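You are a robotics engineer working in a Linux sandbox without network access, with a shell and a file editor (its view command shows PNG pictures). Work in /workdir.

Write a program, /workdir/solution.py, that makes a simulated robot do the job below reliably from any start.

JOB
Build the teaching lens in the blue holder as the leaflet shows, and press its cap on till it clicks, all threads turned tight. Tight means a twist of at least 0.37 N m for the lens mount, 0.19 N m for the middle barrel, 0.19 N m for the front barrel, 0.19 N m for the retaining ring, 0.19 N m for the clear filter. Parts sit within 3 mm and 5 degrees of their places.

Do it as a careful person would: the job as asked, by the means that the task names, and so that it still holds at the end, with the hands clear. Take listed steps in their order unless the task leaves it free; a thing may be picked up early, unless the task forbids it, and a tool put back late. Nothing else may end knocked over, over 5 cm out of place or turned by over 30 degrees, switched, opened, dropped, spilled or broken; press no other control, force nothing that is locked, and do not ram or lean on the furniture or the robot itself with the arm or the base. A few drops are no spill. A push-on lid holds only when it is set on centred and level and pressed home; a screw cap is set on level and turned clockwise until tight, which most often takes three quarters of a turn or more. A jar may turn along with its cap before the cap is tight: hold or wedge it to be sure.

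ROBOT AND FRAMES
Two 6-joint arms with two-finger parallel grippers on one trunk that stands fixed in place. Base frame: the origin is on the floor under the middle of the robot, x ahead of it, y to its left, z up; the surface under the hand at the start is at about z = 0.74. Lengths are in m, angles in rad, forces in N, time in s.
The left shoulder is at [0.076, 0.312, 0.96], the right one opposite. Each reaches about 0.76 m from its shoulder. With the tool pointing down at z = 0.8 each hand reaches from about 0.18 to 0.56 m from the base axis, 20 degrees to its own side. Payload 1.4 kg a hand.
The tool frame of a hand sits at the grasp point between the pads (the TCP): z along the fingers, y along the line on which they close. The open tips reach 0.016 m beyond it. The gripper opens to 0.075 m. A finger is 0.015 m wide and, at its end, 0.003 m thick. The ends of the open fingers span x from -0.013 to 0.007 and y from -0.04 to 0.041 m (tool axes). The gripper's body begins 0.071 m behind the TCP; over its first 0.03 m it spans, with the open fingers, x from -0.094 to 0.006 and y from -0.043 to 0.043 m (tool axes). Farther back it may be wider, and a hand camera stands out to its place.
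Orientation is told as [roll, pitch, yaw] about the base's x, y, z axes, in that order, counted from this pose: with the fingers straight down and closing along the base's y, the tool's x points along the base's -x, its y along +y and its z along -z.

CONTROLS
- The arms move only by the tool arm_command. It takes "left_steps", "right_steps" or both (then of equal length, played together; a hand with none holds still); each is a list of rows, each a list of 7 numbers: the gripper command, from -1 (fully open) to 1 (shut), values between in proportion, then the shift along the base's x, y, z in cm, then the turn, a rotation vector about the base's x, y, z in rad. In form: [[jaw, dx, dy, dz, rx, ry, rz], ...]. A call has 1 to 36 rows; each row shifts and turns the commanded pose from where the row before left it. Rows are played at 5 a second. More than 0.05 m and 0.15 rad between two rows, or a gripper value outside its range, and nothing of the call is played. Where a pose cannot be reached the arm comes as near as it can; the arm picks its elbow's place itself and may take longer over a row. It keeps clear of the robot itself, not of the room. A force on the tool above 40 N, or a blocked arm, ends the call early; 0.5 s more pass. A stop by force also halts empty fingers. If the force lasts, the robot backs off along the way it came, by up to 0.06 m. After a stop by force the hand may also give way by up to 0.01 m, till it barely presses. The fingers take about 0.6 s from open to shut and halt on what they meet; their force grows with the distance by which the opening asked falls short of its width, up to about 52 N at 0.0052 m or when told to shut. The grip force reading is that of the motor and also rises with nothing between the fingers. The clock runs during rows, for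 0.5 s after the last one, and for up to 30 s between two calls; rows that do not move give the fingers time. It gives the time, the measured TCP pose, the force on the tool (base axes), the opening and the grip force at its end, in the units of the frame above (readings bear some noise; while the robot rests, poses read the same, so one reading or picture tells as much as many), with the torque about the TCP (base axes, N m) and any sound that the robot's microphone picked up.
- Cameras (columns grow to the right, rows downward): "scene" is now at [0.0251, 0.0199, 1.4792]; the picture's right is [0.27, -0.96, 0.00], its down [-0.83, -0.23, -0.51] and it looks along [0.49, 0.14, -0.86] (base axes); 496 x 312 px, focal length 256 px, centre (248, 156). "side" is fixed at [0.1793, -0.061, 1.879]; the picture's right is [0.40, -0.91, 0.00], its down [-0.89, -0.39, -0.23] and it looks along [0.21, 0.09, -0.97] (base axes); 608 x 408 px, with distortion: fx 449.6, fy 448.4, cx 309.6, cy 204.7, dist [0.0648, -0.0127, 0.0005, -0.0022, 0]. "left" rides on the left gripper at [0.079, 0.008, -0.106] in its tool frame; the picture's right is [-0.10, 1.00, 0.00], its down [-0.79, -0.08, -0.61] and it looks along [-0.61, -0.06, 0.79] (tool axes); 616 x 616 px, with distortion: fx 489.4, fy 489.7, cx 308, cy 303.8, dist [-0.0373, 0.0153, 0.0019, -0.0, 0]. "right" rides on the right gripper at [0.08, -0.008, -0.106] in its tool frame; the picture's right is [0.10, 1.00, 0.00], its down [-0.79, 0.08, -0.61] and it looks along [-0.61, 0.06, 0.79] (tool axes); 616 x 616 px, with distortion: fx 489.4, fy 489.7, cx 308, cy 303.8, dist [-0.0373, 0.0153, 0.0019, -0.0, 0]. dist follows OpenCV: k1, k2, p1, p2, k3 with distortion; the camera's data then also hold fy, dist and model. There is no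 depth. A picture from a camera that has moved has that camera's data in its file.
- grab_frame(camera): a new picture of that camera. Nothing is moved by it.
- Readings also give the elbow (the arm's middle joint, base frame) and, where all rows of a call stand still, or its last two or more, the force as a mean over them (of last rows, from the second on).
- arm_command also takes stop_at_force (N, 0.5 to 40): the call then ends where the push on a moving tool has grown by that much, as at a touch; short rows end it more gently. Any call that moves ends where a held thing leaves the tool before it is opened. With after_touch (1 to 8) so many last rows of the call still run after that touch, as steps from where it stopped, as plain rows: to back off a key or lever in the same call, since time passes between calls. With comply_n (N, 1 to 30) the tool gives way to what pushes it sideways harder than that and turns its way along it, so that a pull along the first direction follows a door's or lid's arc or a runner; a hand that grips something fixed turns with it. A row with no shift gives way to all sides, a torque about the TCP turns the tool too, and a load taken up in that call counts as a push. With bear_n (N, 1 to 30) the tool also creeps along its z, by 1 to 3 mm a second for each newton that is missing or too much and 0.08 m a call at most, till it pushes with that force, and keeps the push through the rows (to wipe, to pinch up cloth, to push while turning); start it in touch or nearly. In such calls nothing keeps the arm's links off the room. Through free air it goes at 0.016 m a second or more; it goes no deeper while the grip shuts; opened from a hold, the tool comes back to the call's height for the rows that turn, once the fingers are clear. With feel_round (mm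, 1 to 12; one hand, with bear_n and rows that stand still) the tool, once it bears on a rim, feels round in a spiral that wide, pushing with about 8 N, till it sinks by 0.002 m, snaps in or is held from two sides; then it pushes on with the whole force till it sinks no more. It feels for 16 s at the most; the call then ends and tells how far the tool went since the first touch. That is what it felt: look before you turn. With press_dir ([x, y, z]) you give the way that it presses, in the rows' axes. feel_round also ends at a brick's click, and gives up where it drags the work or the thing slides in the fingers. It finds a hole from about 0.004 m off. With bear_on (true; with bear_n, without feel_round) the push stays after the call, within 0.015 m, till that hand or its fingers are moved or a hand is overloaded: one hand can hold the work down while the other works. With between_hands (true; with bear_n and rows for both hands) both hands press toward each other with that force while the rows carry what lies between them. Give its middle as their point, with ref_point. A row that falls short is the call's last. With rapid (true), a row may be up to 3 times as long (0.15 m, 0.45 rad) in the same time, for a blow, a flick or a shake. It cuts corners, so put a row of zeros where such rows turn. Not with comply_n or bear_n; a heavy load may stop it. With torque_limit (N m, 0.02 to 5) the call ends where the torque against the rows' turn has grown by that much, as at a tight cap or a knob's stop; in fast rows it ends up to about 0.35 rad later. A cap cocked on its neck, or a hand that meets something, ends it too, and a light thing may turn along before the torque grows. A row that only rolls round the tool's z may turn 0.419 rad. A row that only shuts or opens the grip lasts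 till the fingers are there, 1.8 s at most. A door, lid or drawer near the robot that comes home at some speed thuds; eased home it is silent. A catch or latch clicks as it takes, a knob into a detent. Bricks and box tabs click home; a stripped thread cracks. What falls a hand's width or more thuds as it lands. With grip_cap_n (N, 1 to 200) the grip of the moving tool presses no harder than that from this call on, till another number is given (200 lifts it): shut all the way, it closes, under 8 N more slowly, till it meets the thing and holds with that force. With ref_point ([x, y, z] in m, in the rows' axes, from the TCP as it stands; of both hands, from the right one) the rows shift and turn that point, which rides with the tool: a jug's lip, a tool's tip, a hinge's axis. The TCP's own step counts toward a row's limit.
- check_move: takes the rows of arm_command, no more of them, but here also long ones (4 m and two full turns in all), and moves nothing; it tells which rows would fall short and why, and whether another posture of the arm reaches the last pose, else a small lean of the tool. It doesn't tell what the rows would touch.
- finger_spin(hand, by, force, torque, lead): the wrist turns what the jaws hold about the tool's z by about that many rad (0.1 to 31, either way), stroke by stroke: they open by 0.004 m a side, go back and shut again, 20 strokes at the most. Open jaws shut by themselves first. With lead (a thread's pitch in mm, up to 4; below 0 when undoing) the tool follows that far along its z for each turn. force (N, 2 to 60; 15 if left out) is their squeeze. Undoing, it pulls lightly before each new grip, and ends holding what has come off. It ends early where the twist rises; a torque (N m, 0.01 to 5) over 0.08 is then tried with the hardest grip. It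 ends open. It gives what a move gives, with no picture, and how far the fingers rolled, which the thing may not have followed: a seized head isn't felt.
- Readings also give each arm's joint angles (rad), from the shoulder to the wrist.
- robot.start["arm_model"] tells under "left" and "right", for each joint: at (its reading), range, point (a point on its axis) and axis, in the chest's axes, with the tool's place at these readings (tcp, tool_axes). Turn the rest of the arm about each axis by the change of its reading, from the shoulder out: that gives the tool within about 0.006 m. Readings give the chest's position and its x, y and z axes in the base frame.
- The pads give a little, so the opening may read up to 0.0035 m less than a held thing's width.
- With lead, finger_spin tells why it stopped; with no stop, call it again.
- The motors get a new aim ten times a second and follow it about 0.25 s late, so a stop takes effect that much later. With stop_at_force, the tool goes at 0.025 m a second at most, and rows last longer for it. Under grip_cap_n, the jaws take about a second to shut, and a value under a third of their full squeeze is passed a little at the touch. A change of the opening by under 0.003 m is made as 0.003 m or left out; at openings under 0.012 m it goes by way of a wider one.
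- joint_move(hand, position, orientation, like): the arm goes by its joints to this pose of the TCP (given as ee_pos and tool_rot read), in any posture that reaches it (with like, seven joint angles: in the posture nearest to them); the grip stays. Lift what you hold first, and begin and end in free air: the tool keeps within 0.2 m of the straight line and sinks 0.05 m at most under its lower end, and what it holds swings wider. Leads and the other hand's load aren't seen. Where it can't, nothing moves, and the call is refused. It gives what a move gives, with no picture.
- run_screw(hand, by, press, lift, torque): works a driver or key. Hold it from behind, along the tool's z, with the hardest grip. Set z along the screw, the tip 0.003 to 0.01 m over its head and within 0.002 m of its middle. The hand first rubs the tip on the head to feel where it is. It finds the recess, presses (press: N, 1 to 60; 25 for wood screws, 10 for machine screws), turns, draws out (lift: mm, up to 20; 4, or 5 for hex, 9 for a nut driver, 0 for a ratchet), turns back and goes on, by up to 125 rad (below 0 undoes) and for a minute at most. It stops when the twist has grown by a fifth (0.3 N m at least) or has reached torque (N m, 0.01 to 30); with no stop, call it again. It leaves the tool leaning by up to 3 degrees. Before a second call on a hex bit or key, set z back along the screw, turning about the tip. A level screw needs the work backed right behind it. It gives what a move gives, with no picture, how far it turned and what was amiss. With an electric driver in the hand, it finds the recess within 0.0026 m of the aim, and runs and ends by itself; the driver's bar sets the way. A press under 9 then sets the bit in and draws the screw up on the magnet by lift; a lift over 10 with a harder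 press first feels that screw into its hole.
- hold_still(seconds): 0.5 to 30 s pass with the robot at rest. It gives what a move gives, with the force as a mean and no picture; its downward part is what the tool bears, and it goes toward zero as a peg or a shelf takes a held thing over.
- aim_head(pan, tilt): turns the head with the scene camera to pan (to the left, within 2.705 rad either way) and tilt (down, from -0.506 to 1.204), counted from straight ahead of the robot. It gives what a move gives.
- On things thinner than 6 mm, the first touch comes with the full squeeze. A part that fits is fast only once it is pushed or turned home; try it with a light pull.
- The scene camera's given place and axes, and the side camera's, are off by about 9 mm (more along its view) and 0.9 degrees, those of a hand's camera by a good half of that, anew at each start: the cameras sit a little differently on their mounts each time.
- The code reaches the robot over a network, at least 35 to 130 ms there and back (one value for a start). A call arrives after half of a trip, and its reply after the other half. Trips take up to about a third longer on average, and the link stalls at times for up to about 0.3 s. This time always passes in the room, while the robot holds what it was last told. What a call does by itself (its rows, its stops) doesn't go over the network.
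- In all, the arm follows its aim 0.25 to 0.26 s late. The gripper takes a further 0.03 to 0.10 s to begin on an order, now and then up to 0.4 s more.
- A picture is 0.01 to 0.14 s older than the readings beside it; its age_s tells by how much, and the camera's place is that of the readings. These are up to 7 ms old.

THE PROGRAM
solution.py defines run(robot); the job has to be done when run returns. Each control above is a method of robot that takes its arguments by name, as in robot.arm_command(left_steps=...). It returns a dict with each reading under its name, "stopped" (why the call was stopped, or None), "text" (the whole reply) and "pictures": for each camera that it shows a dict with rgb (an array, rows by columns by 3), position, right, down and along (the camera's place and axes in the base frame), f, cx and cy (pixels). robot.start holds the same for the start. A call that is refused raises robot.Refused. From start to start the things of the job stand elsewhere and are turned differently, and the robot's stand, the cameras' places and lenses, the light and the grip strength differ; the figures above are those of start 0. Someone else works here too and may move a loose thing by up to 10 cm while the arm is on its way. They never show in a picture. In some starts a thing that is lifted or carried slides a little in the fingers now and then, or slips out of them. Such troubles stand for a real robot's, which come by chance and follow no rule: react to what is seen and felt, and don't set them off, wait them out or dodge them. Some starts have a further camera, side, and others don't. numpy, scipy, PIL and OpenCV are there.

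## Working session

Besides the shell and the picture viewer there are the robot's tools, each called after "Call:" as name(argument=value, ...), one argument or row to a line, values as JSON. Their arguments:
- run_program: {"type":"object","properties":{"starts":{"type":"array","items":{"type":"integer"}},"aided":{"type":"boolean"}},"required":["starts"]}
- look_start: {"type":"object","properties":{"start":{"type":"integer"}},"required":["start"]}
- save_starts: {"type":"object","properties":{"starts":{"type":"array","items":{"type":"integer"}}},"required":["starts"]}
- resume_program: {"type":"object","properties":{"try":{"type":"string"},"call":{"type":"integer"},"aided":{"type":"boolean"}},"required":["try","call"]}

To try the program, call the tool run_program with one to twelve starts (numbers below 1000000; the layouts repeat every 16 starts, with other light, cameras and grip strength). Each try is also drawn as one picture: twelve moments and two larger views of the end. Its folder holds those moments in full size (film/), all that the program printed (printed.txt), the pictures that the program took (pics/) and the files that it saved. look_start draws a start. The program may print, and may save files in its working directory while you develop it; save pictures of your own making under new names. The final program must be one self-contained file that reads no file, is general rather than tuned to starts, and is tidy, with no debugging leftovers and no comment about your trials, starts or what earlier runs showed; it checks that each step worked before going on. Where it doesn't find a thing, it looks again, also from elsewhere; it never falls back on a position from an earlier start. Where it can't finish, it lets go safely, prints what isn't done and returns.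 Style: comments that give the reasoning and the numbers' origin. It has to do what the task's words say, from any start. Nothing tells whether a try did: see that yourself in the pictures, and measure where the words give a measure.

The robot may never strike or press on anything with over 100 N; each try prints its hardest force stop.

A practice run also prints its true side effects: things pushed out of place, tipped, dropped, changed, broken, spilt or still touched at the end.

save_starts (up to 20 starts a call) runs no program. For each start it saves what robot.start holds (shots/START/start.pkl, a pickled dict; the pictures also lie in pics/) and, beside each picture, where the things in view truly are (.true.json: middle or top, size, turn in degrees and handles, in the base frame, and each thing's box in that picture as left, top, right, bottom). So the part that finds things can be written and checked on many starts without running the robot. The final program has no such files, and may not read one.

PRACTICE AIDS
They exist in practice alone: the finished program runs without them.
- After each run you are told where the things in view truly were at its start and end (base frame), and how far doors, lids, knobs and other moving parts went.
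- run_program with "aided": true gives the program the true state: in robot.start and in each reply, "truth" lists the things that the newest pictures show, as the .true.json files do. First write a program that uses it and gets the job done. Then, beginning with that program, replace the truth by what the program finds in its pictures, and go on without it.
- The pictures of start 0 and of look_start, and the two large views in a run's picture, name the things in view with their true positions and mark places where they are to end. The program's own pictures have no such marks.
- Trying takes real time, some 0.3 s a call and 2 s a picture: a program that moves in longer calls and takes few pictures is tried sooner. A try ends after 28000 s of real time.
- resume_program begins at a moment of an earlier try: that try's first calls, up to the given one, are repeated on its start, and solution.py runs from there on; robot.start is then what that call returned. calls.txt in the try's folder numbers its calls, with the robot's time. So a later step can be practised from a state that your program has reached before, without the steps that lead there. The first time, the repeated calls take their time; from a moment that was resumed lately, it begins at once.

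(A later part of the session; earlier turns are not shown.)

```bash
cd /workdir; cat src/j_handler.py src/k_job.py
```

```text
# ----------------------------------------------------------------------------------------------
# Finding, taking up and setting down the parts
# ----------------------------------------------------------------------------------------------

# Places to look at. From 0.34 m a picture covers about 0.4 by 0.3 m.
STATIONS = [np.array([x, y, TABLE]) for i, y in enumerate((0.2, 0.4, 0.6, 0.02, -0.18, -0.4))
            for x in (0.32, 0.47, 0.62)[::(-1) ** (i + 1)]]
# Swing, tilt and distance of views of the holder that differ enough to tell the joints' errors apart.
CALIBRATION_VIEWS = [(0, -0.1, 0.33), (0.6, 0.1, 0.28), (-0.6, -0.1, 0.28), (-0.5, 0.4, 0.26), (0.1, 0.3, 0.22)]


class Handler(Righter):
    def blue_places(self):
        """Places of the blue patches in the work area as the head camera sees it, largest first."""
        for pan in (0.2, -0.4, 0.7):
            self.call("aim_head", pan=pan, tilt=1.0)
            view = View(self.call("grab_frame", camera="scene")["pictures"]["scene"])
            red, green, blue = np.moveaxis(view.rgb.astype(int), 2, 0)
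            _, _, stats, centres = cv2.connectedComponentsWithStats(((blue - red > 35) & (blue - green > 15)).astype(np.uint8))
            eye, axes = view.given
            for i in np.argsort(-stats[1:, cv2.CC_STAT_AREA])[:3] + 1:
                ray = axes @ view.rays(centres[i])[0]
                place = eye + ray * (TABLE + 0.015 - eye[2]) / ray[2]
                if in_work_area(place):
                    yield np.r_[place[:2], TABLE]

    def calibrate(self, hand):
        """Learns an arm's errors afresh from views of the holder, which can't be mistaken for anything
        else. False unless all views but one at most agree."""
        rig, found = self.rig, []
        rig.forget(hand.side)
        for swing, tilt, distance in CALIBRATION_VIEWS:
            if self.go_to_see(hand, rig.place(HOLDER), swing, tilt, distance):
                view = self.picture(hand)
                if not found:
                    rig.reset(rig.first[hand.side] + rig.MOUNT, *measure_mount(hand.side, [view]))
                seen = self.look(hand, view, only=[HOLDER])
                found.append(bool(seen))
                if seen:
                    self.look(hand, view, seen)
        return any(found) and found.count(False) < 2

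    def survey(self):
        """Finds the holder and all parts, and calibrates both arms on the way."""
        left, right = self.hands.values()
        for hand in (left, right):
            hand.move(line(*hand.pose(), *PARK[hand.side], 0.04, 0.12))
        for place in self.blue_places():
            self.rig.put(HOLDER, place, 0.015)
            if self.calibrate(left):
                break
        else:
            raise Trouble("the holder was not found")
        for hand in (left, right):
            if hand is right and not self.calibrate(right):
                self.calibrate(right)
            for target in STATIONS:
                if hand is self.hand_for(target) and self.go_to_see(hand, target):
                    self.scan(hand)

    def is_sure(self, part):
        return part in self.loose and self.loose[part].sure

    def confirm(self, part, lenient=False):
        """Looks from several sides at the place where the part is thought to be. If lenient, a poor
        fit will do that shows in all of them."""
        hand = self.hand_for(self.rig.place(part))
        for swing, tilt in ((0.5, 0.1), (-0.5, 0.1), (0, -0.3)):
            if self.go_to_see(hand, self.rig.place(part), swing, tilt, 0.27):
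                self.scan(hand)
            if self.is_sure(part) or part not in self.loose:
                break
        else:
            self.loose[part].sure = lenient and len(self.loose[part].eyes) > 2
        return self.is_sure(part)

    def stand_up(self, part, place):
        """Sets the part at this place on its foot if need be. False if it isn't there."""
        pose = self.examine(part, place)
        if pose and pose[1][2] > 0.7:
            self.note_standing(part, pose[0], 0.004)
        elif pose:
            self.set_right(part, *pose)
        return pose is not None

    def search_from(self, hand, part, sweep):
        """Looks for a part from where the hand is, and follows up what shows. Unless it was dropped,
        the first sweep expects it to stand."""
        self.loose.pop(part, None)
        view = self.picture(hand)
        seen = self.scan(hand, view)
        self.block_hand(hand, view)
        for thing, fit in seen.items():
            if thing is not part:
                view.block(hull_points(self.shape_of(thing), fit.foot, fit.axis), 3)
        eye, axes, _ = self.rig.camera(hand.side, view.q)
        if part in self.loose and self.confirm(part, lenient=sweep == 2):
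            return True
        if not sweep and part not in self.dropped:
            return False
        fits = [fit for _, fit in sightings([part], view, (eye, axes), fallen=True) if fit.score > 0.48]
        fit = max(fits, key=lambda fit: fit.evidence, default=None)
        say('  fallen?', [('%.2f' % f.score, (eye + axes @ f.foot).round(3).tolist()) for f in fits])  # DEV
        return fit is not None and self.stand_up(part, eye + axes @ (fit.foot + fit.axis * part.shape.height / 2))

    def search(self, part):
        """Looks for a part where it was last seen, then everywhere, then from other sides."""
        last = self.rig.place(part)
        say('search', part.name, last, part in self.loose and self.loose[part].score)  # DEV
        if in_work_area(last) and self.confirm(part):
            return
        stations = sorted(STATIONS, key=lambda station: norm(station - last))
        stations.sort(key=lambda station, first=self.hand_for(stations[0]): self.hand_for(station) is not first)
        for sweep, view in enumerate(((0, 0.0, 0.3), (0.7, -0.2, 0.27), (-0.7, 0.1, 0.27))):
            for target in filter(in_work_area, [last] + stations):
                hand = self.hand_for(target)
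                if self.go_to_see(hand, target, *view) and self.search_from(hand, part, sweep):
                    return
        self.loose.pop(part, None)
        raise DeadEnd(f"the {part.name} was not found")

    def take_stock(self):
        """Makes sure of every part that is left: each is also an obstacle, and only when all are
        accounted for can none have been taken for a similar one."""
        for _ in range(2 * len(KIT)):
            unsure = [part for part in KIT if part not in self.built and not self.is_sure(part)]
            dropped = [part for part in KIT if part not in self.built and part in self.dropped]
            if unsure:
                self.search(min(unsure, key=lambda part: part not in self.loose))
            elif dropped:
                self.stand_up(dropped[0], self.rig.place(dropped[0]))
            else:
                return
        raise Trouble("the parts could not all be made out")

    def pick(self, hand, part, yaw, tilt):
        """Takes the part up. False if things turn out not to stand as the grip was planned for."""
        rig, planned = self.rig, self.rig.place(part)
        hand.jaw = jaw_command(jaw_gap(part.wall))
        p, R = grip_pose(part, planned, yaw, tilt)
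        p = p + UP * clear_height(hand.side, p, R)
        for distance in np.arange(0.16, 0.24, 0.01):
            pose = self.viewpoint(hand, planned + UP * part.shape.height / 2, yaw, tilt, distance)
            if hand.reaches(*pose) and self.travel_gap(hand, *pose) > 0.016:
                p = pose[0]
                break
        self.travel(hand, p, R)
        if part not in self.scan(hand):
            self.loose[part] = Record()
            return False
        p, R = grip_pose(part, rig.place(part), yaw, tilt)
        if (norm(rig.place(part) - planned) > 0.006
                or self.grip_gap(hand, p, R, jaw_gap(part.wall), self.posts([part])) < 0.0015):
            return False
        above = p + UP * clear_height(hand.side, p, R)
        self.travel(hand, above, R)
        hand.go(p + UP * 0.004, R)
        if part not in self.look(hand):
            say('  LOOSEN', part.name)  # DEV
            rig.loosen(hand.side)
            if part not in self.look(hand):
                hand.go(above, R)
                return False
        hand.take(part, rig.place(part), yaw, tilt)
        del self.loose[part]
        p, R = hand.pose()
        hand.go(np.r_[p[:2], above[2]], R, step=0.02)
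        self.measure_load(hand, self.picture(hand))
        return True

    def lower(self, hand, base, yaw, entry):
        """Lowers the held part along the vertical through base till it rests; returns the height of
        its foot. Above the height entry, where it is still free, its drift is steered against. A
        push of a few newtons tells resting on something from the joints' sticking."""
        least, stalls = 1.0, 0
        for step in range(50):
            miss = hand.held()[0] - base
            say('    foot', (miss * 1e3).round(1))  # DEV
            stalls = stalls + 1 if miss[2] > least - 0.0007 else 0
            if stalls == 4:
                break
            least = min(least, miss[2])
            if step and not stalls and miss[2] > entry - 0.002:
                hand.bias[:2] -= 0.6 * miss[:2]
            hand.bias[2] = 0
            pose = hand.pose_to_hold(base + UP * (miss[2] - (0.002 if stalls else 0.004)), yaw)
            hand.move([pose] * 2, push=stalls and 1 + 0.7 * stalls)
        return miss[2]

    def set_down(self, hand, spot, yaw):
        part = hand.load
        p, R = hand.pose_to_hold(spot, yaw)
        rise = clear_height(hand.side, p, R)
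        self.travel(hand, p + UP * rise, R)
        view = self.picture(hand)
        self.measure_load(hand, view)
        self.scan(hand, view)
        hand.go(*hand.pose_to_hold(spot + UP * 0.012, yaw))
        if self.lower(hand, spot, yaw, 0.0) > 0.005:
            raise Trouble(f"something is in the way of the {part.name}")
        self.note_standing(part, hand.held()[0], 0.002)
        hand.let_go()
        p, R = hand.pose()
        hand.go(p + UP * rise, R, step=0.02)
        self.look(hand)

    def relay(self, part, away_from=None):
        """Moves a part to a free spot that is handy for the left arm. False if there is no way to."""
        for _, yaw, tilt, side in self.relay_grips(part, self.posts([part])):
            hand = self.hands[side]
            if self.free_spot(hand, part, tilt, away_from):
                say('relay', part.name, side, '%.2f %.2f' % (yaw, tilt))  # DEV
                if self.pick(hand, part, yaw, tilt):
                    self.put_aside(hand, away_from)
                return True
        return False

    def put_aside(self, hand, away_from=None):
        R = hand.pose_to_hold(np.zeros(3), 0.0)[1]
        spot = self.free_spot(hand, hand.load, math.acos(-R[2, 2]), away_from)
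        if spot is None:
            raise Trouble(f"no room to set the {hand.load.name} down")
        self.set_down(hand, *spot)

    def make_room(self):
        """Moves away, while that can still be done, the parts that the growing lens would shut in."""
        for part in KIT[len(self.built) + 1:]:
            for _ in range(3):
                self.take_stock()
                if norm(self.rig.place(part) - self.rig.place(HOLDER)) > 0.3:
                    break
                posts = self.posts(KIT[:KIT.index(part) + 1], lens_height(part))
                if any(self.best_grip(hand, part, self.rig.place(part), RELAY_TILTS, posts, 0.006)
                       for hand in self.hands.values()) or not self.relay(part):
                    break

    def fetch(self, part):
        """Gets the part into the left hand: as it stands, else by way of a free spot, else after
        moving a neighbour that is in the way."""
        left = self.hands["left"]
        for _ in range(10):
            self.take_stock()
            foot = self.rig.place(part)
            grip = self.best_grip(left, part, foot, self.building_tilts(part), self.posts([part]))
            say('fetch', part.name, foot, grip and np.round(grip, 2))  # DEV
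            if grip:
                if self.pick(left, part, *grip[1:]):
                    return
            elif not self.relay(part):
                near = sorted(set(self.loose) - {part}, key=lambda other: norm(self.rig.place(other) - foot))
                if not any(self.relay_grips(part, self.posts([part, other])) and self.relay(other, foot)
                           for other in near[:3]):
                    break
        raise Trouble(f"the {part.name} could not be taken")


# ----------------------------------------------------------------------------------------------
# Building the lens
# ----------------------------------------------------------------------------------------------

class Job(Handler):
    turned = 0.0  # how far the current part has been screwed in
    tight = False  # whether it has been felt to be tight

    def is_fastened(self, part):
        return self.tight or part.fit == "snap" and ("snap" in self.heard or "click" in self.heard)

    def look_at_work(self, hand):
        """One picture shows both the held part and the lens, so their offset is free of the arm's errors."""
        view = self.picture(hand)
        self.measure_load(hand, view)
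        self.look(hand, view)
        say('    held', ((hand.held()[0] - self.rig.place(HOLDER)) * 1e3).round(1)); truly(self, hand.load.name)  # DEV

    def approach(self, hand, yaw):
        """Carries the part low, where a fall does little harm, till it is near a lens that has grown tall."""
        foot, base = hand.held()[0], self.rig.place(HOLDER)
        way = (foot - base) * [1, 1, 0]
        if self.stack.height > foot[2] - TABLE:
            for distance in np.arange(0.1, norm(way) - 0.04, 0.03):
                pose = hand.pose_to_hold(base + way / norm(way) * distance + UP * (FLOOR + 0.014 - TABLE), yaw)
                if self.travel_gap(hand, *pose) > 0.018 and len(self.route(hand, hand.pose(), pose) or ()) == 1:
                    self.travel(hand, *pose)
                    return

    def insert(self, hand):
        """Brings the held part down onto its seat, or onto the start of its thread."""
        part, rig = hand.load, self.rig
        yaw = bearing(hand.side, rig.place(HOLDER)) + (0.6 if part.fit == "thread" else 0)
        above = max(self.stack.height, FLOOR - TABLE) + 0.014
        self.approach(hand, yaw)
        self.travel(hand, *hand.pose_to_hold(rig.place(HOLDER) + UP * above, yaw))
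        if not part.soft:  # In the light grip, a part that meets a rim would swivel and wedge.
            hand.set_jaws(0)
        self.look_at_work(hand)
        if hand.tip_height() < part.tip - 0.003:
            raise Trouble(f"the {part.name} is held too low")
        # It is in when it is lower than half way from rim to rest; the pads yield 0.8 mm to the push.
        limit = (part.rest + part.entry) / 2 - 0.0008
        for _ in range(3):
            for _ in range(3):
                p, R = hand.pose_to_hold(rig.place(HOLDER) + UP * (self.stack.height + 0.007), yaw)
                hand.go(p, R)
                hand.settle(p, R, hand.grasp[0], tries=2)
                self.look_at_work(hand)
                if norm((hand.held()[0] - rig.place(HOLDER))[:2]) < 0.0015:
                    break
            checkpoint(self, 'hover ' + part.name)  # DEV
            base = rig.place(HOLDER)
            for _ in range(4):
                z = self.lower(hand, base, yaw, part.entry)
                if z < min(limit, part.rest + 0.0025):
                    return
                limit += 0.0005  # The height may be misjudged by a millimetre.
                # It stands on a rim, where the soft wrist can't slide it. So it is lifted off and
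                # aimed 1 mm beyond the axis, in case the axis is misjudged too.
                miss = (hand.held()[0] - base)[:2]
                say('    STALL', part.name, (miss * 1e3).round(1), round(z * 1e3, 1))  # DEV
                hand.bias[:2] -= miss * (1 + 0.001 / max(norm(miss), 0.0001))
                hand.move([hand.pose_to_hold(base + UP * (z + 0.003), yaw)] * 3)
            self.look_at_work(hand)
            hand.bias = np.zeros(6)
        raise Trouble(f"the {part.name} does not go in")

    def swung(self, p, R, angle, step):
        """Poses that turn a pose about the lens's axis."""
        base, n = self.rig.place(HOLDER), max(1, math.ceil(abs(angle) / step))
        turns = [turn(angle * k / n) for k in range(1, n + 1)]
        return [(base + T @ (p - base), T @ R) for T in turns]

    def swing_range(self, hand, part, tilt):
        """The yaws between which the hand can turn a part on the lens."""
        base = self.rig.place(HOLDER)
        ends = []
        for step in (-0.1, 0.1):
            yaw = bearing(hand.side, base)
            for _ in range(12):
                if not hand.reaches(*grip_pose(part, base + UP * (part.rest + 0.003), yaw + step, tilt), 0.008):
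                    break
                yaw += step
            ends.append(yaw)
        return ends

    def foot_on_thread(self, part):
        done = np.clip(self.turned / (part.turns * 2 * math.pi), 0, 1)
        return self.rig.place(HOLDER) + UP * (part.rest + done * (part.seat - part.rest))

    def regrip(self, hand, part, yaw, tilt):
        """Lets go, swings the open fingers round to this yaw and grips again."""
        hand.let_go()
        foot, now = self.foot_on_thread(part), yaw_of(hand.pose()[1])
        p, R = grip_pose(part, foot + UP * 0.002, now, tilt)
        hand.move([(p, R)] + self.swung(p, R, yaw - now, 0.14))
        hand.take(part, foot, yaw, tilt, firm=True)

    def screw(self, hand, part):
        """Turns the part in, stroke by stroke, and tightens it. One that jams long before its
        thread's end has gone on askew and is taken off again."""
        tilt, thread = self.building_tilts(part)[0], part.turns * 2 * math.pi
        low, high = self.swing_range(hand, part, tilt)
        while self.turned < thread + 8:  # It may take a few strokes to catch.
            # A firmer push on the first stroke makes the thread catch.
            stopped = self.stroke(hand, low, push=1.0 if self.turned else 3.0, torque_limit=0.4)
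            if stopped or hand.read("ft_torque")[2] > 0.25:
                self.regrip(hand, part, (low + high) / 2 + 0.3, tilt)
                if self.tighten(hand, part):
                    if self.turned > 0.7 * thread:
                        self.tight = True
                        return
                    break
            self.regrip(hand, part, high, tilt)
        self.turned = min(self.turned, thread)
        while self.turned > -0.5:
            self.regrip(hand, part, low, tilt)
            self.stroke(hand, high)
        self.turned = 0.0
        raise Trouble(f"the thread of the {part.name} does not run")

    def stroke(self, hand, yaw, **options):
        """Turns the held part about the lens's axis to this yaw. Returns why it stopped short, or None."""
        p, R = hand.pose()
        hand.bias[2:] = 0
        stopped = hand.play(self.swung(p, R, yaw - yaw_of(R), 0.1), **options)
        self.turned += yaw_of(R) - yaw_of(hand.pose()[1])
        say('    turned %.2f' % self.turned, ((hand.held()[0] - self.rig.place(HOLDER)) * 1e3).round(1))  # DEV
        if norm((hand.held()[0] - self.rig.place(HOLDER))[:2]) > 0.007:
            raise Trouble(f"the {hand.load.name} has wandered off its thread")
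        return stopped

    def tighten(self, hand, part):
        """Twists in small steps up to 0.2 N m more than is asked (the reading is good to 0.05 N m,
        and the fingers slip only at over 1 N m). False if the part just turns on."""
        for pose in self.swung(*hand.pose(), -0.6, 0.03):
            hand.move([pose] * 3, push=1.0)
            if hand.read("ft_torque")[2] > max(part.torque + 0.2, 0.5):
                return True
        self.turned += 0.6
        return False

    def press(self, hand, part):
        """Presses the cap harder and harder, till it snaps home or the fingers begin to slide down on
        it. Push fits take 30 N at the most."""
        p, R = hand.pose()
        for force in np.arange(5.0, 33.0, 3.0):
            hand.move([(p, R)] * 3, push=force)
            say('    press', force, ((hand.held()[0] - self.rig.place(HOLDER)) * 1e3).round(1))  # DEV
            if self.is_fastened(part):
                return
            if hand.held()[0][2] < TABLE + part.seat - 0.005:
                break
        hand.move([hand.pose()] * 3)
        raise Trouble("the cap does not click")

    def is_seated(self, part, found):
        return (found is not None and found[1] < 0.07
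                and norm(found[0] - self.rig.place(HOLDER) - UP * part.seat) < 0.0025)

    def inspect(self, hand, part):
        """Lifts the open hand off the lens and looks for the part there, from up to three sides unless
        it shows seated. Returns its foot and lean, or None."""
        (p, R), found = hand.pose(), None
        p[2] = max(p[2], TABLE + max(self.stack.height, part.rest + part.shape.height) + 0.035, 0.82)
        hand.bias = np.zeros(6)
        hand.go(p, R, step=0.015)
        for swing in (None, 0.5, -0.5):
            if swing:
                pose = self.swung(p, R, bearing(hand.side, p) + swing - yaw_of(R), 9.0)[-1]
                hand.go(*pose)
            view = self.picture(hand)
            self.look(hand, view)
            truly(self, part.name)  # DEV
            found = self.place_on_lens(hand, view, part) or found
            if self.is_seated(part, found):
                break
        return found

    def retake(self, hand, part, foot):
        """Grips a part that stands on the lens, from the hand's place above it."""
        yaw, tilt = bearing(hand.side, foot), self.building_tilts(part)[0]
        p, R = grip_pose(part, foot, yaw, tilt)
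        hand.jaw = jaw_command(jaw_gap(part.wall))
        hand.go(np.r_[p[:2], max(hand.pose()[0][2], p[2] + part.shape.height)], R)
        hand.go(p + UP * 0.004, R)
        hand.take(part, foot, yaw, tilt, firm=bool(self.turned))

    def holds(self, hand):
        try:
            self.measure_load(hand, self.picture(hand))
        except Trouble:
            return False
        return True

    def recover(self, part):
        """After a mishap: lifts the hands clear and sets down what they still hold, unless it is fast
        on the lens. Returns the foot and lean of the current part if it has stayed on the lens."""
        found = None
        felt = (self.foot_on_thread(part), 0.0) if self.turned else None  # in case it doesn't show
        for hand in self.hands.values():
            load, (p, R) = hand.load, hand.pose()
            foot = hand.held()[0] if load else p
            over_lens = norm((foot - self.rig.place(HOLDER))[:2]) < 0.04
            hand.bias = np.zeros(6)
            if load and hand.lift(max(FLOOR, TABLE + self.stack.height * over_lens) + 0.014 - foot[2]):
                felt = None
                if self.holds(hand):
                    self.turned = 0.0
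                    self.put_aside(hand)
                    continue
                self.lose(load, foot)
                truly(self, load.name)  # DEV
            elif load:
                felt = felt or over_lens and (foot, 0.0)
                hand.let_go()
            hand.load = None
            if not over_lens:
                p, R = hand.pose()
                hand.play(line(p, R, np.r_[p[:2], max(p[2], FLOOR + 0.03)], R, 0.01, 0.1))
            hand.set_jaws(WIDE_OPEN)
            if over_lens and hand.side == "left" and part not in self.loose:
                found = self.inspect(hand, part)
        return found or felt or None

    def fit(self, part, found):
        """Fits the part, from the table or from where it was found on the lens."""
        hand = self.hands["left"]
        if found is None:
            self.turned = 0.0
            self.make_room()
            self.fetch(part)
        else:
            self.retake(hand, part, found[0])
        if not self.turned:
            self.heard = ""
            self.insert(hand)
        if part.fit == "thread":
            self.screw(hand, part)
        elif part.fit == "snap":
            self.press(hand, part)
        hand.let_go()
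        return self.inspect(hand, part)

    def add(self, part):
        """Tries until the part is in place. A loose part that has been felt to reach its seat counts
        as seated unless a picture shows otherwise."""
        self.turned, self.tight, self.heard = 0.0, False, ""
        found, mishap = None, False
        for _ in range(16):
            try:
                found = self.recover(part) if mishap else self.fit(part, found)
            except Trouble as trouble:
                print(f"Trouble: {trouble}")
                say('TROUBLE', trouble, [(h.load.name, h.held()[0]) for h in self.hands.values() if h.load])  # DEV
                mishap = True
                continue
            if self.is_fastened(part) or part.fit == "loose" and (self.is_seated(part, found) or not (found or mishap)):
                self.built.append(part)
                self.stack = self.stack.carrying(part.shape, part.seat)
                checkpoint(self, 'built ' + part.name)  # DEV
                return
            mishap = False
        raise DeadEnd(f"the {part.name} could not be fitted")

    def build(self):
        if self.loose or self.built: self.survey = lambda: None  # DEV
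        self.survey()
        checkpoint(self, 'surveyed')  # DEV
        for part in KIT[len(self.built):]:
            self.add(part)
        self.travel(self.hands["left"], *PARK["left"])
        say('DONE')  # DEV

    def give_up(self):
        """Leaves things safe as far as that can be done: nothing in the fingers, the hands aside."""
        steps = [lambda: self.recover(KIT[min(len(self.built), len(KIT) - 1)])]
        steps += [lambda hand=hand: self.travel(hand, *PARK[hand.side]) for hand in self.hands.values()]
        for step in steps:
            try:
                step()
            except (Trouble, DeadEnd, self.robot.Refused) as trouble:
                print(f"Could not clear away: {trouble}")


def run(robot):
    job = Job(robot)
    try:
        job.build()
    except (Trouble, DeadEnd, robot.Refused) as trouble:
        print(f"Stopped: {trouble}")
        job.give_up()
    missing = [part.name for part in KIT if part not in job.built]
    print("Not fitted: " + ", ".join(missing) if missing else "The lens is built and its cap has clicked.")
```

```bash
cd /workdir; cat src/f_plan.py src/g_bench.py src/h_planner.py
```

```text
# ----------------------------------------------------------------------------------------------
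# Keeping clear of things
# ----------------------------------------------------------------------------------------------

FLOOR = TABLE + 0.044  # the top of the tallest part: hands travel above it, whatever stands there
STAND_FRONT, STAND_TOP = 0.175, 0.86  # the robot's own stand
PAD = np.array([-0.001, 0, 0.008])  # the middle of the fingers' ends: a held part's axis goes through it
# Cross-sections of a finger in mm: z, x from, x to, thickness.
FINGER_SECTIONS = [(15, -8, 6, 3), (8, -13, 6, 4), (0, -18, 6.5, 5), (-7, -23, 6.5, 6), (-14, -28, 7, 7.5),
                   (-24, -35, 7, 11.5), (-35, -43, 7, 15.5), (-47, -60, 8, 20), (-60, -94, 8, 26), (-71, -94, 8, 26)]
FINGER_POINTS = np.array([(x, y, z) for z, x0, x1, thick in FINGER_SECTIONS for y in (0, thick)
                          for x in np.linspace(x0, x1, 2 + int((x1 - x0) / 14))]) * MM
# Balls (x, y, z, radius; mm) that cover the rails, the gripper's body, the camera and its stalk.
BODY_BALLS = np.array([(x, y, -78, 10) for x in (-88, -58, -28, 0) for y in (-36, -12, 12, 36)]
                      + [(-44, 0, z, 33) for z in (-100, -130, -160, -190)]
                      + [(x, 0, -106, 9) for x in (0, 15, 30, 45, 60)]
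                      + [(x, y, z, r) for x, z, r in ((80, -108, 12), (91, -121, 14)) for y in (-12, 12)]) * MM


def tip_depth(tilt):
    """How far the fingers' lowest corner lies below PAD."""
    corners = FINGER[2:5] - PAD
    return float(np.max(corners[:, 0] * math.sin(tilt) + corners[:, 2] * math.cos(tilt)))


def grip_pose(part, foot, yaw, tilt):
    """The tool pose for gripping an upright part. A hand that leans far grips higher up, to keep its
    camera off the table."""
    R = aim(yaw, tilt)
    tip = max(part.tip, min(part.shape.height - 0.008, 0.1 * (tilt - 0.8)))
    return foot + UP * (tip + tip_depth(tilt)) - R @ PAD, R


def hand_balls(side, p, R, opening, load=None):
    """Balls (x, y, z, radius) that cover the hand, the forearm and what is held (points in the
    tool's frame)."""
    finger = FINGER_POINTS + [0, opening / 2, 0]
    points = np.vstack([finger, finger * [1, -1, 1]] + ([] if load is None else [load]))
    balls = np.vstack([np.column_stack([points, np.zeros(len(points))]), BODY_BALLS])
    balls[:, :3] = balls[:, :3] @ R.T + p
    q = inverse(side, p, R)
    if q is None:
        return balls
    chain = Chain(side, q)
    elbow, wrist, last = chain.points[2:5]
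    motor = last + 0.06 * SIDES[side] * chain.axes[4]
    arm = [motor] + [wrist + (elbow - wrist) * k / 6 for k in range(7)]
    return np.vstack([balls, np.column_stack([arm, np.full(len(arm), 0.045)])])


def corner_distance(out, over):
    return np.where((out > 0) & (over > 0), np.hypot(out, over), np.maximum(out, over))


def gap_to_posts(balls, posts):
    """The least distance to upright cylinders (x, y, radius, top); negative inside."""
    if not len(posts):
        return 1.0
    posts = np.array(posts)
    out = np.hypot(balls[:, :1] - posts[:, 0], balls[:, 1:2] - posts[:, 1]) - posts[:, 2]
    over = balls[:, 2:3] - posts[:, 3]
    return float((corner_distance(out, over) - balls[:, 3:]).min())


def gap_to_stand(balls):
    return float((corner_distance(balls[:, 0] - STAND_FRONT, balls[:, 2] - STAND_TOP) - balls[:, 3]).min())


def lowest(balls):
    return float((balls[:, 2] - balls[:, 3]).min())


# ----------------------------------------------------------------------------------------------
# Looking
# ----------------------------------------------------------------------------------------------

class Record:
    """How well a loose part is known. The leaflet's drawings can pass for parts, but only poorly or
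    from one place, so a record is sure when the part has fitted well and from two places."""

    def __init__(self):
        self.score, self.eyes, self.sure = 0.0, [], False

    def note(self, score, eye):
        if all(norm(eye - other) > 0.07 for other in self.eyes):
            self.eyes.append(eye)
        self.score = max(self.score, score)
        self.sure = self.sure or len(self.eyes) > 1 and self.score > 0.55


class Bench:
    """What is known of the table, and the looking that keeps it up to date."""

    def __init__(self, robot):
        self.robot, self.last = robot, robot.start
        self.rig = Rig()
        self.hands = {side: Hand(self, side) for side in SIDES}
        self.loose = {}  # the records of the parts that have a place on the table
        self.dropped = set()  # parts that may not stand on their feet
        self.built = []
        self.stack = HOLDER.shape
        self.heard = ""

    def call(self, name, **arguments):
        reply = getattr(self.robot, name)(**arguments)
        self.heard += str(reply.get("heard", ""))
        if "clock" in reply:
            self.last = reply
            if why_stopped(reply):
                self.resync()
        return reply

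    def resync(self):
        """A stop, in whatever call, sets the commands of both arms to their measured poses."""
        for hand in self.hands.values():
            hand.command, hand.bias = hand.reading(), np.zeros(6)

    def hand_for(self, place):
        """The hand that looks at this place."""
        return self.hands["left" if place[1] > -0.1 else "right"]

    def note_standing(self, part, foot, spread):
        self.rig.put(part, foot, spread)
        self.loose[part] = Record()
        self.loose[part].sure = True
        self.dropped.discard(part)

    def lose(self, part, place):
        """Notes that a part has left the fingers above this place, and may lie anyhow."""
        self.rig.put(part, place, 0.03)
        self.loose.pop(part, None)
        self.dropped.add(part)

    def picture(self, hand):
        """A view from the hand at rest. Its pose is taken from the same readings that steer the
        arm, since the place given with the picture differs from them by a millimetre."""
        for _ in range(4):
            before = hand.read("ee_pos")
            self.call("hold_still", seconds=0.5)
            if norm(hand.read("ee_pos") - before) < 0.0005:
                break
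        view = View(self.call("grab_frame", camera=hand.side)["pictures"][hand.side])
        view.q = hand.joints()
        self.rig.new_posture(hand.side, view.q)
        return view

    def shape_of(self, thing):
        return self.stack if thing is HOLDER else thing.shape

    def block_hand(self, hand, view):
        place, axes = self.rig.mount(hand.side)
        view.blocked[:] = 0
        block_gripper(view, (place, axes), float(hand.read("opening")))
        if hand.load:
            view.block((hull_points(hand.load.shape, *hand.grasp) - place) @ axes, 4)

    def measure_load(self, hand, view):
        """Finds the part between the fingers. If it has slid, it may also have swivelled on the pads."""
        part, (place, axes) = hand.load, self.rig.mount(hand.side)
        opening, shape = float(hand.read("opening")), part.shape
        if part.soft:
            shape = shape.squashed(axes[1], min(1.0, opening / (2 * part.wall)))
        view.blocked[:] = 0
        foot, axis = axes.T @ (hand.grasp[0] - place), axes.T @ hand.grasp[1]
        fits = [find(shape, view, foot, axis, 14, 0.03, 0.06)]
        if fits[0] is None or fits[0].score < 0.5 or norm(fits[0].foot - foot) > 0.002:
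            fits += [find(shape, view, foot, rot(axes[1] * swing) @ axis, 50, 0.1, 0.05)
                     for swing in np.arange(-0.3, 0.31, 0.075)]
        fit = max(filter(None, fits), key=lambda fit: fit.score, default=None)
        say('  load', part.name, fit and ('score %.2f' % fit.score, len(fits), ((place + axes @ fit.foot - hand.grasp[0]) * 1e3).round(1).tolist(), np.degrees(np.cross(hand.grasp[1], axes @ fit.axis)).round(1).tolist()))  # DEV
        if fit is None or fit.score < (0.35 if hand.read("finger_force") > 2 else 0.45) or opening < 1.2 * part.wall:
            raise Trouble(f"the {part.name} is not in the fingers")
        hand.grasp = place + axes @ fit.foot, axes @ fit.axis

    def take_in(self, hand, view, thing, fit):
        X = edge_points(self.shape_of(thing), view, fit.foot, fit.axis)[0]
        return len(X) > 0 and self.rig.learn(hand.side, view.q, thing, fit, float(np.mean((X - fit.foot) @ fit.axis)))

    def look(self, hand, view=None, seen=(), only=None):
        """Finds the known things where they are expected, nearest first since they hide one
        another, and learns from them. Returns their fits, with those already seen."""
        view, seen, rig = view or self.picture(hand), dict(seen), self.rig
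        self.block_hand(hand, view)
        eye = rig.camera(hand.side, view.q)[0]
        for thing in only or sorted([HOLDER, *self.loose], key=lambda thing: norm(rig.place(thing) - eye)):
            shape = self.shape_of(thing)
            foot, axis, G = rig.expect(hand.side, view.q, thing)
            if foot[2] < 0.03 or norm(foot) > 0.45:
                continue
            X, _, _, _, share = edge_points(shape, view, foot, axis)
            if thing not in seen and len(X) > 30 and share > (0.2 if thing is HOLDER and self.built else 0.55):
                middle = X.mean(0)
                F = frame_of(middle / norm(middle))
                A = F.T @ np.hstack([np.eye(3), -skew(middle - foot) @ frame_of(axis)[:, :2]]) @ G
                doubt = 3 * np.sqrt(np.diag(A @ rig.C @ A.T)) / norm(middle)
                reach = int(np.clip(max(doubt[:2]) * view.f[0], 7, 100))
                fit = find(shape, view, foot, axis, reach, min(doubt[2], 0.1))
                if (fit is not None and fit.score > 0.4
                        and (reach < 20 or thing is HOLDER or has_colour(thing, view, fit.foot, fit.axis))
                        and self.take_in(hand, view, thing, fit)):
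                    seen[thing] = fit
                elif share > 0.8 and thing in self.loose and (not fit or fit.score < 0.3 or self.loose[thing].score < 0.6):
                    self.loose[thing] = Record()
                if thing is HOLDER or thing not in seen: say('  seen' if thing in seen else '  MISS', thing.name, fit and ('score %.2f share %.2f' % (fit.score, share), ((fit.foot + fit.axis * ((middle - foot) @ axis) - foot - axis * ((middle - foot) @ axis)) * 1e3).round(1).tolist()))  # DEV
            if thing in seen:
                foot, axis = seen[thing].foot, seen[thing].axis
                if thing in self.loose:
                    self.loose[thing].note(seen[thing].score, eye)
            view.block(hull_points(shape, foot, axis), 3)
        return seen

    def scan(self, hand, view=None):
        """Like look, but also tells the parts in the picture by shape and colour alone, so that new,
        moved and mistaken ones are put right."""
        view, rig = view or self.picture(hand), self.rig
        seen = self.look(hand, view)
        self.block_hand(hand, view)
        view.block(hull_points(self.stack, *rig.expect(hand.side, view.q, HOLDER)[:2]), 4)
        eye, axes, _ = rig.camera(hand.side, view.q)
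        wanted = [part for part in KIT if part not in self.built and part is not hand.load]
        for part, fit in list(sightings(wanted, view, (eye, axes))):
            foot, old = eye + axes @ fit.foot, self.loose.get(part, Record())
            beside = [other for other in self.loose if norm((rig.place(other) - foot)[:2])
                      < 0.7 * (other.shape.radius + part.shape.radius)]
            if any(other in seen and (other is part or seen[other].evidence > fit.evidence) for other in beside):
                continue
            if part not in beside and fit.score < old.score + 0.05 * old.sure:
                continue
            if any(self.loose[other].score > fit.score for other in beside if other not in seen and other is not part):
                continue
            say('  NEW', part.name, '%.2f' % fit.score, foot.round(3), 'was %.2f' % old.score, [o.name for o in beside] or '')  # DEV
            for other in beside:
                del self.loose[other]
                seen.pop(other, None)
            rig.put(part, foot, 0.02)
            self.loose[part] = Record()
            view.blocked[:] = 0
            if self.take_in(hand, view, part, fit):
                seen[part] = fit
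                self.loose[part].note(fit.score, eye)
            else: say('  (not on table)')  # DEV
        return seen

    def place_on_lens(self, hand, view, part):
        """The part's foot and lean, if it shows on the lens: on its axis, else perched on its top."""
        self.block_hand(hand, view)
        base, up, _ = self.rig.expect(hand.side, view.q, HOLDER)
        # The lens's own edges are left out, or its top would pass for the part.
        for pixel in edge_points(self.stack, view, base, up, 1.0)[1]:
            cv2.circle(view.blocked, tuple(pixel.round().astype(int).tolist()), 2, 1, -1)
        top = max(self.stack.height, part.seat)
        leaning = [rot(frame_of(up) @ heading(a) * 0.2) @ up for a in np.arange(6) * math.pi / 3]
        for guesses in ([(z, up, 10, 0.0) for z in np.arange(part.seat, top + 0.005, 0.004)],
                        [(top, axis, 45, 0.06, 0.1) for axis in [up] + leaning]):
            fits = []
            for z, *guess in guesses:
                shape = Shape(np.vstack([part.shape.rings, self.stack.rings - np.array([0, 0, z, z]) / MM]),
                              part.shape.edges)
                shape.radius, shape.height = part.shape.radius, part.shape.height
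                fits.append(find(shape, view, base + up * z, *guess))
            fits = [fit for fit in fits if fit and fit.score > 0.5 and (fit.foot - base) @ up > part.seat - 0.0025]
            if fits:
                fit = max(fits, key=lambda fit: fit.evidence)
                break
        else:
            return None
        # A picture tells directions better than distances, so the ray to the part's top is cut with
        # the axis, provided that it passes near.
        rim = fit.foot + fit.axis * part.shape.height
        A = np.column_stack([up, -rim / norm(rim)])
        cut = np.linalg.lstsq(A, -base, rcond=None)[0]
        offset = self.rig.camera(hand.side, view.q)[1] @ (fit.foot - base)
        if norm(A @ cut + base) < 0.002 and abs(norm(rim) - cut[1]) < 0.005:
            offset = UP * (cut[0] - part.shape.height)
        say('  on lens', part.name, 'score %.2f z %.1f aside %.1f lean %.1f depth %.1f' % (fit.score, offset[2] * 1e3, norm(A @ cut + base) * 1e3, math.degrees(norm(between(up, fit.axis))), (norm(rim) - cut[1]) * 1e3), (offset * 1e3).round(1))  # DEV
        return self.rig.place(HOLDER) + offset, norm(between(up, fit.axis))


# ----------------------------------------------------------------------------------------------
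# Planning ways and grips
# ----------------------------------------------------------------------------------------------

PARK = {side: (np.array([0.24, 0.52 * s, 0.96]), aim(0.6 * s, 0)) for side, s in SIDES.items()}
RELAY_TILTS = np.r_[np.arange(0.35, 0.8, 0.08), np.arange(0.8, 1.05, 0.03)]


def lens_height(part):
    """The height of the lens when it is this part's turn."""
    return max([HOLDER.shape.height] + [p.seat + p.shape.height for p in KIT[:KIT.index(part)]])


def clear_height(side, p, R):
    """How far a gripping pose has to rise for the hand and its part to be above all parts."""
    return FLOOR + 0.014 - min(TABLE, lowest(hand_balls(side, p, R, WIDE_OPEN)))


class Planner(Bench):
    def posts(self, without=(), top=0.0):
        """What stands on the table, as upright cylinders; the lens at least as tall as top."""
        x, y, _ = self.rig.place(HOLDER)
        posts = [(x, y, 0.044, TABLE + 0.024), (x, y, 0.03, TABLE + max(top, self.stack.height))]
        posts += [(x, y + d, 0.016, TABLE + 0.009) for d in (-0.055, 0.055)]  # the holder's two tabs
        return posts + [(*self.rig.place(part)[:2], part.shape.radius, TABLE + part.shape.height)
                        for part in self.loose if part not in without]

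    def travel_gap(self, hand, p, R):
        load = hull_points(hand.load.shape, *hand.grasp)[::2] if hand.load else None
        balls = hand_balls(hand.side, p, R, 2 * hand.load.wall if hand.load else WIDE_OPEN, load)
        return min(gap_to_posts(balls, self.posts()[1:2]), gap_to_stand(balls), lowest(balls) - FLOOR + 0.006)

    def route(self, hand, start, goal):
        """Corners of the shortest way found above the parts and clear of the lens, or None. It keeps
        18 mm off if it can, else 8 mm; less only near an end that is itself nearer."""
        ends = [(p, self.travel_gap(hand, p, R) - 0.002) for p, R in (start, goal)]

        def detours(p, R):
            out, corners = outward(hand.side, p), []
            for z in [p[2]] + [z for z in np.arange(0.83, 1.0, 0.025) if z > p[2]]:
                for shift in (0 * out, -0.07 * out, -0.14 * out, 0.07 * np.cross(UP, out), -0.07 * np.cross(UP, out)):
                    if hand.reaches(np.r_[p[:2], z] + shift, R, 0.001):
                        corners.append((np.r_[p[:2], z] + shift, R))
            return corners

        def free(a, b, clearance):
            poses = line(*a, *b, 0.012, 0.1)
            for p, R in poses[2::4] + poses[::4] + poses[1::2]:
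                need = min([clearance] + [gap + 0.2 * norm(p - end) for end, gap in ends])
                if self.travel_gap(hand, p, R) < need or not hand.reaches(p, R, 0.001):
                    return False
            return True

        if free(start, goal, 0.018):
            return [goal]
        for clearance in (0.018, 0.008):
            firsts = [corner for corner in detours(*start) if free(start, corner, clearance)]
            lasts = [corner for corner in detours(*goal) if free(corner, goal, clearance)]
            ways = [[start, a, b, goal] for a in firsts for b in lasts]
            for way in sorted(ways, key=lambda way: sum(norm(a[0] - b[0]) for a, b in zip(way, way[1:]))):
                if free(way[1], way[2], clearance):
                    return way[1:]
        return None

    def travel(self, hand, p, R):
        """Moves a hand through free air. Only one arm works at a time; the other waits aside."""
        other = self.hands["left" if hand.side == "right" else "right"]
        if p is not PARK[hand.side][0] and norm(other.pose()[0] - PARK[other.side][0]) > 0.06:
            self.travel(other, *PARK[other.side])
        start = hand.pose()
        corners = self.route(hand, start, (p, R))
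        if corners is None:
            raise Trouble(f"no free way for the {hand.side} hand to {p.round(3)}")
        hand.bias = np.zeros(6)
        poses = []
        for a, b in zip([start] + corners, corners):
            poses += line(*a, *b, 0.03, 0.12) + [b]  # a still row, so that the corner isn't cut
        hand.move(poses + [(p, R)])

    def viewpoint(self, hand, target, yaw, tilt, distance):
        """The tool pose from which the target shows in the free upper part of the picture."""
        R = aim(yaw, tilt)
        place, axes = self.rig.mount(hand.side)
        ray = axes @ [0, -0.33, 1]
        return target - R @ (place + ray / norm(ray) * distance), R

    def go_to_see(self, hand, target, swing=0.0, tilt=-0.3, distance=0.34):
        """Brings the camera to look at a place, as steeply as the arm allows. False if it can't."""
        hand.jaw = -1.0
        for tilt in np.arange(tilt, 0.75, 0.1):
            pose = self.viewpoint(hand, target, bearing(hand.side, target) + swing, tilt, distance)
            if hand.reaches(*pose) and self.travel_gap(hand, *pose) > 0.03 and self.route(hand, hand.pose(), pose):
                self.travel(hand, *pose)
                return True
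        return False

    def grip_gap(self, hand, p, R, opening, posts):
        """The room around the open hand on its way down to a grip; negative if that's out of reach."""
        balls = hand_balls(hand.side, p, R, opening)
        body = balls[balls[:, 3] > 0]
        # Fingers that lean far reach well past the part's axis, so they may fall 4 mm short.
        if not (lowest(body) > TABLE + 0.001 and hand.reaches(p, R, 0.007 if R[2, 2] < -0.6 else 0.002)
                and hand.reaches(p + UP * clear_height(hand.side, p, R), R, 0.001)):
            return -1.0
        # The arm is modelled more coarsely than the fingers, so stand and lens get a wider berth.
        return min(gap_to_stand(balls) - 0.005, gap_to_posts(body, posts[1:2]) - 0.008,
                   *(gap_to_posts(balls + [0, 0, z, 0], posts) for z in (0, 0.015)))

    def best_grip(self, hand, part, foot, tilts, posts, room=0.003):
        """(cost, yaw, tilt) of the best way to take a part, or None. Wanted: 12 mm of room, the
        first of the tilts, the hand in line with the arm, and the elbow not nearly straight."""
        grips = []
        for rank, tilt in enumerate(tilts):
            for swing in sorted(np.arange(-1.5, 1.51, 0.15), key=abs):
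                cost = 0.2 * abs(swing) + 0.1 * rank
                if grips and cost >= min(grips)[0]:
                    break
                yaw = bearing(hand.side, foot) + swing
                pose = grip_pose(part, foot, yaw, tilt)
                gap = self.grip_gap(hand, *pose, jaw_gap(part.wall), posts)
                if gap > room:
                    bend = self.rig.motors_for(hand.side, *pose)[2] - self.rig.least_elbow(hand.side, foot)
                    grips.append((cost + 100 * max(0.0, 0.012 - gap) + 2 * max(0.0, 0.2 - bend), yaw, tilt))
        return min(grips, default=None)

    def building_tilts(self, part):
        """Tilts with which the left hand can bring this part onto the lens and turn it there."""
        hand, place = self.hands["left"], self.rig.place(HOLDER)
        swing = 0.6 if part.fit == "thread" else 0
        for tilt in np.arange(0.42, 0.7, 0.04):
            if all(hand.reaches(*grip_pose(part, place + UP * (lens_height(part) + 0.015), bearing("left", place) + s,
                                           tilt), 0.011) for s in (-swing, swing)):
                break
        return [tilt, tilt + 0.05, tilt + 0.1]

    def relay_grips(self, part, posts, room=0.003):
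        """(cost, yaw, tilt, side) for each hand that can take the part at all, the best first."""
        foot = self.rig.place(part)
        grips = [(self.best_grip(hand, part, foot, RELAY_TILTS, posts, room), side) for side, hand in self.hands.items()]
        return sorted((*grip, side) for grip, side in grips if grip)

    def free_spot(self, hand, part, tilt, away_from=None):
        """A place and yaw where this hand can set the part down, such that the left one can take it
        up when its turn comes. It keeps to x < 0.56, well in front of the leaflet."""
        left, now, then = self.hands["left"], self.posts([part]), self.posts([part], lens_height(part))
        spots = []
        for x in np.arange(0.28, 0.56, 0.02):
            for y in np.arange(-0.2, 0.6, 0.02):
                spot = np.array([x, y, TABLE])
                room = gap_to_posts(np.array([[x, y, TABLE, part.shape.radius]]), now)
                far = max(norm((spot - shoulder(side))[:2]) for side in ("left", hand.side))
                if room > 0.018 and far < 0.55 and (away_from is None or norm(spot - away_from) > 0.22):
                    spots.append((norm(spot - self.rig.place(part)) * 0.5 + 2 * max(0.0, far - 0.47)
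                                  + 6 * max(0.0, 0.05 - room), x, y))
        tilts = self.building_tilts(part)[:1]
        for _, x, y in sorted(spots):
            spot = np.array([x, y, TABLE])
            down = self.best_grip(hand, part, spot, [tilt], now, 0.008)
            if down and self.best_grip(left, part, spot, tilts, then, 0.008):
                return spot, down[1]
        return None
```

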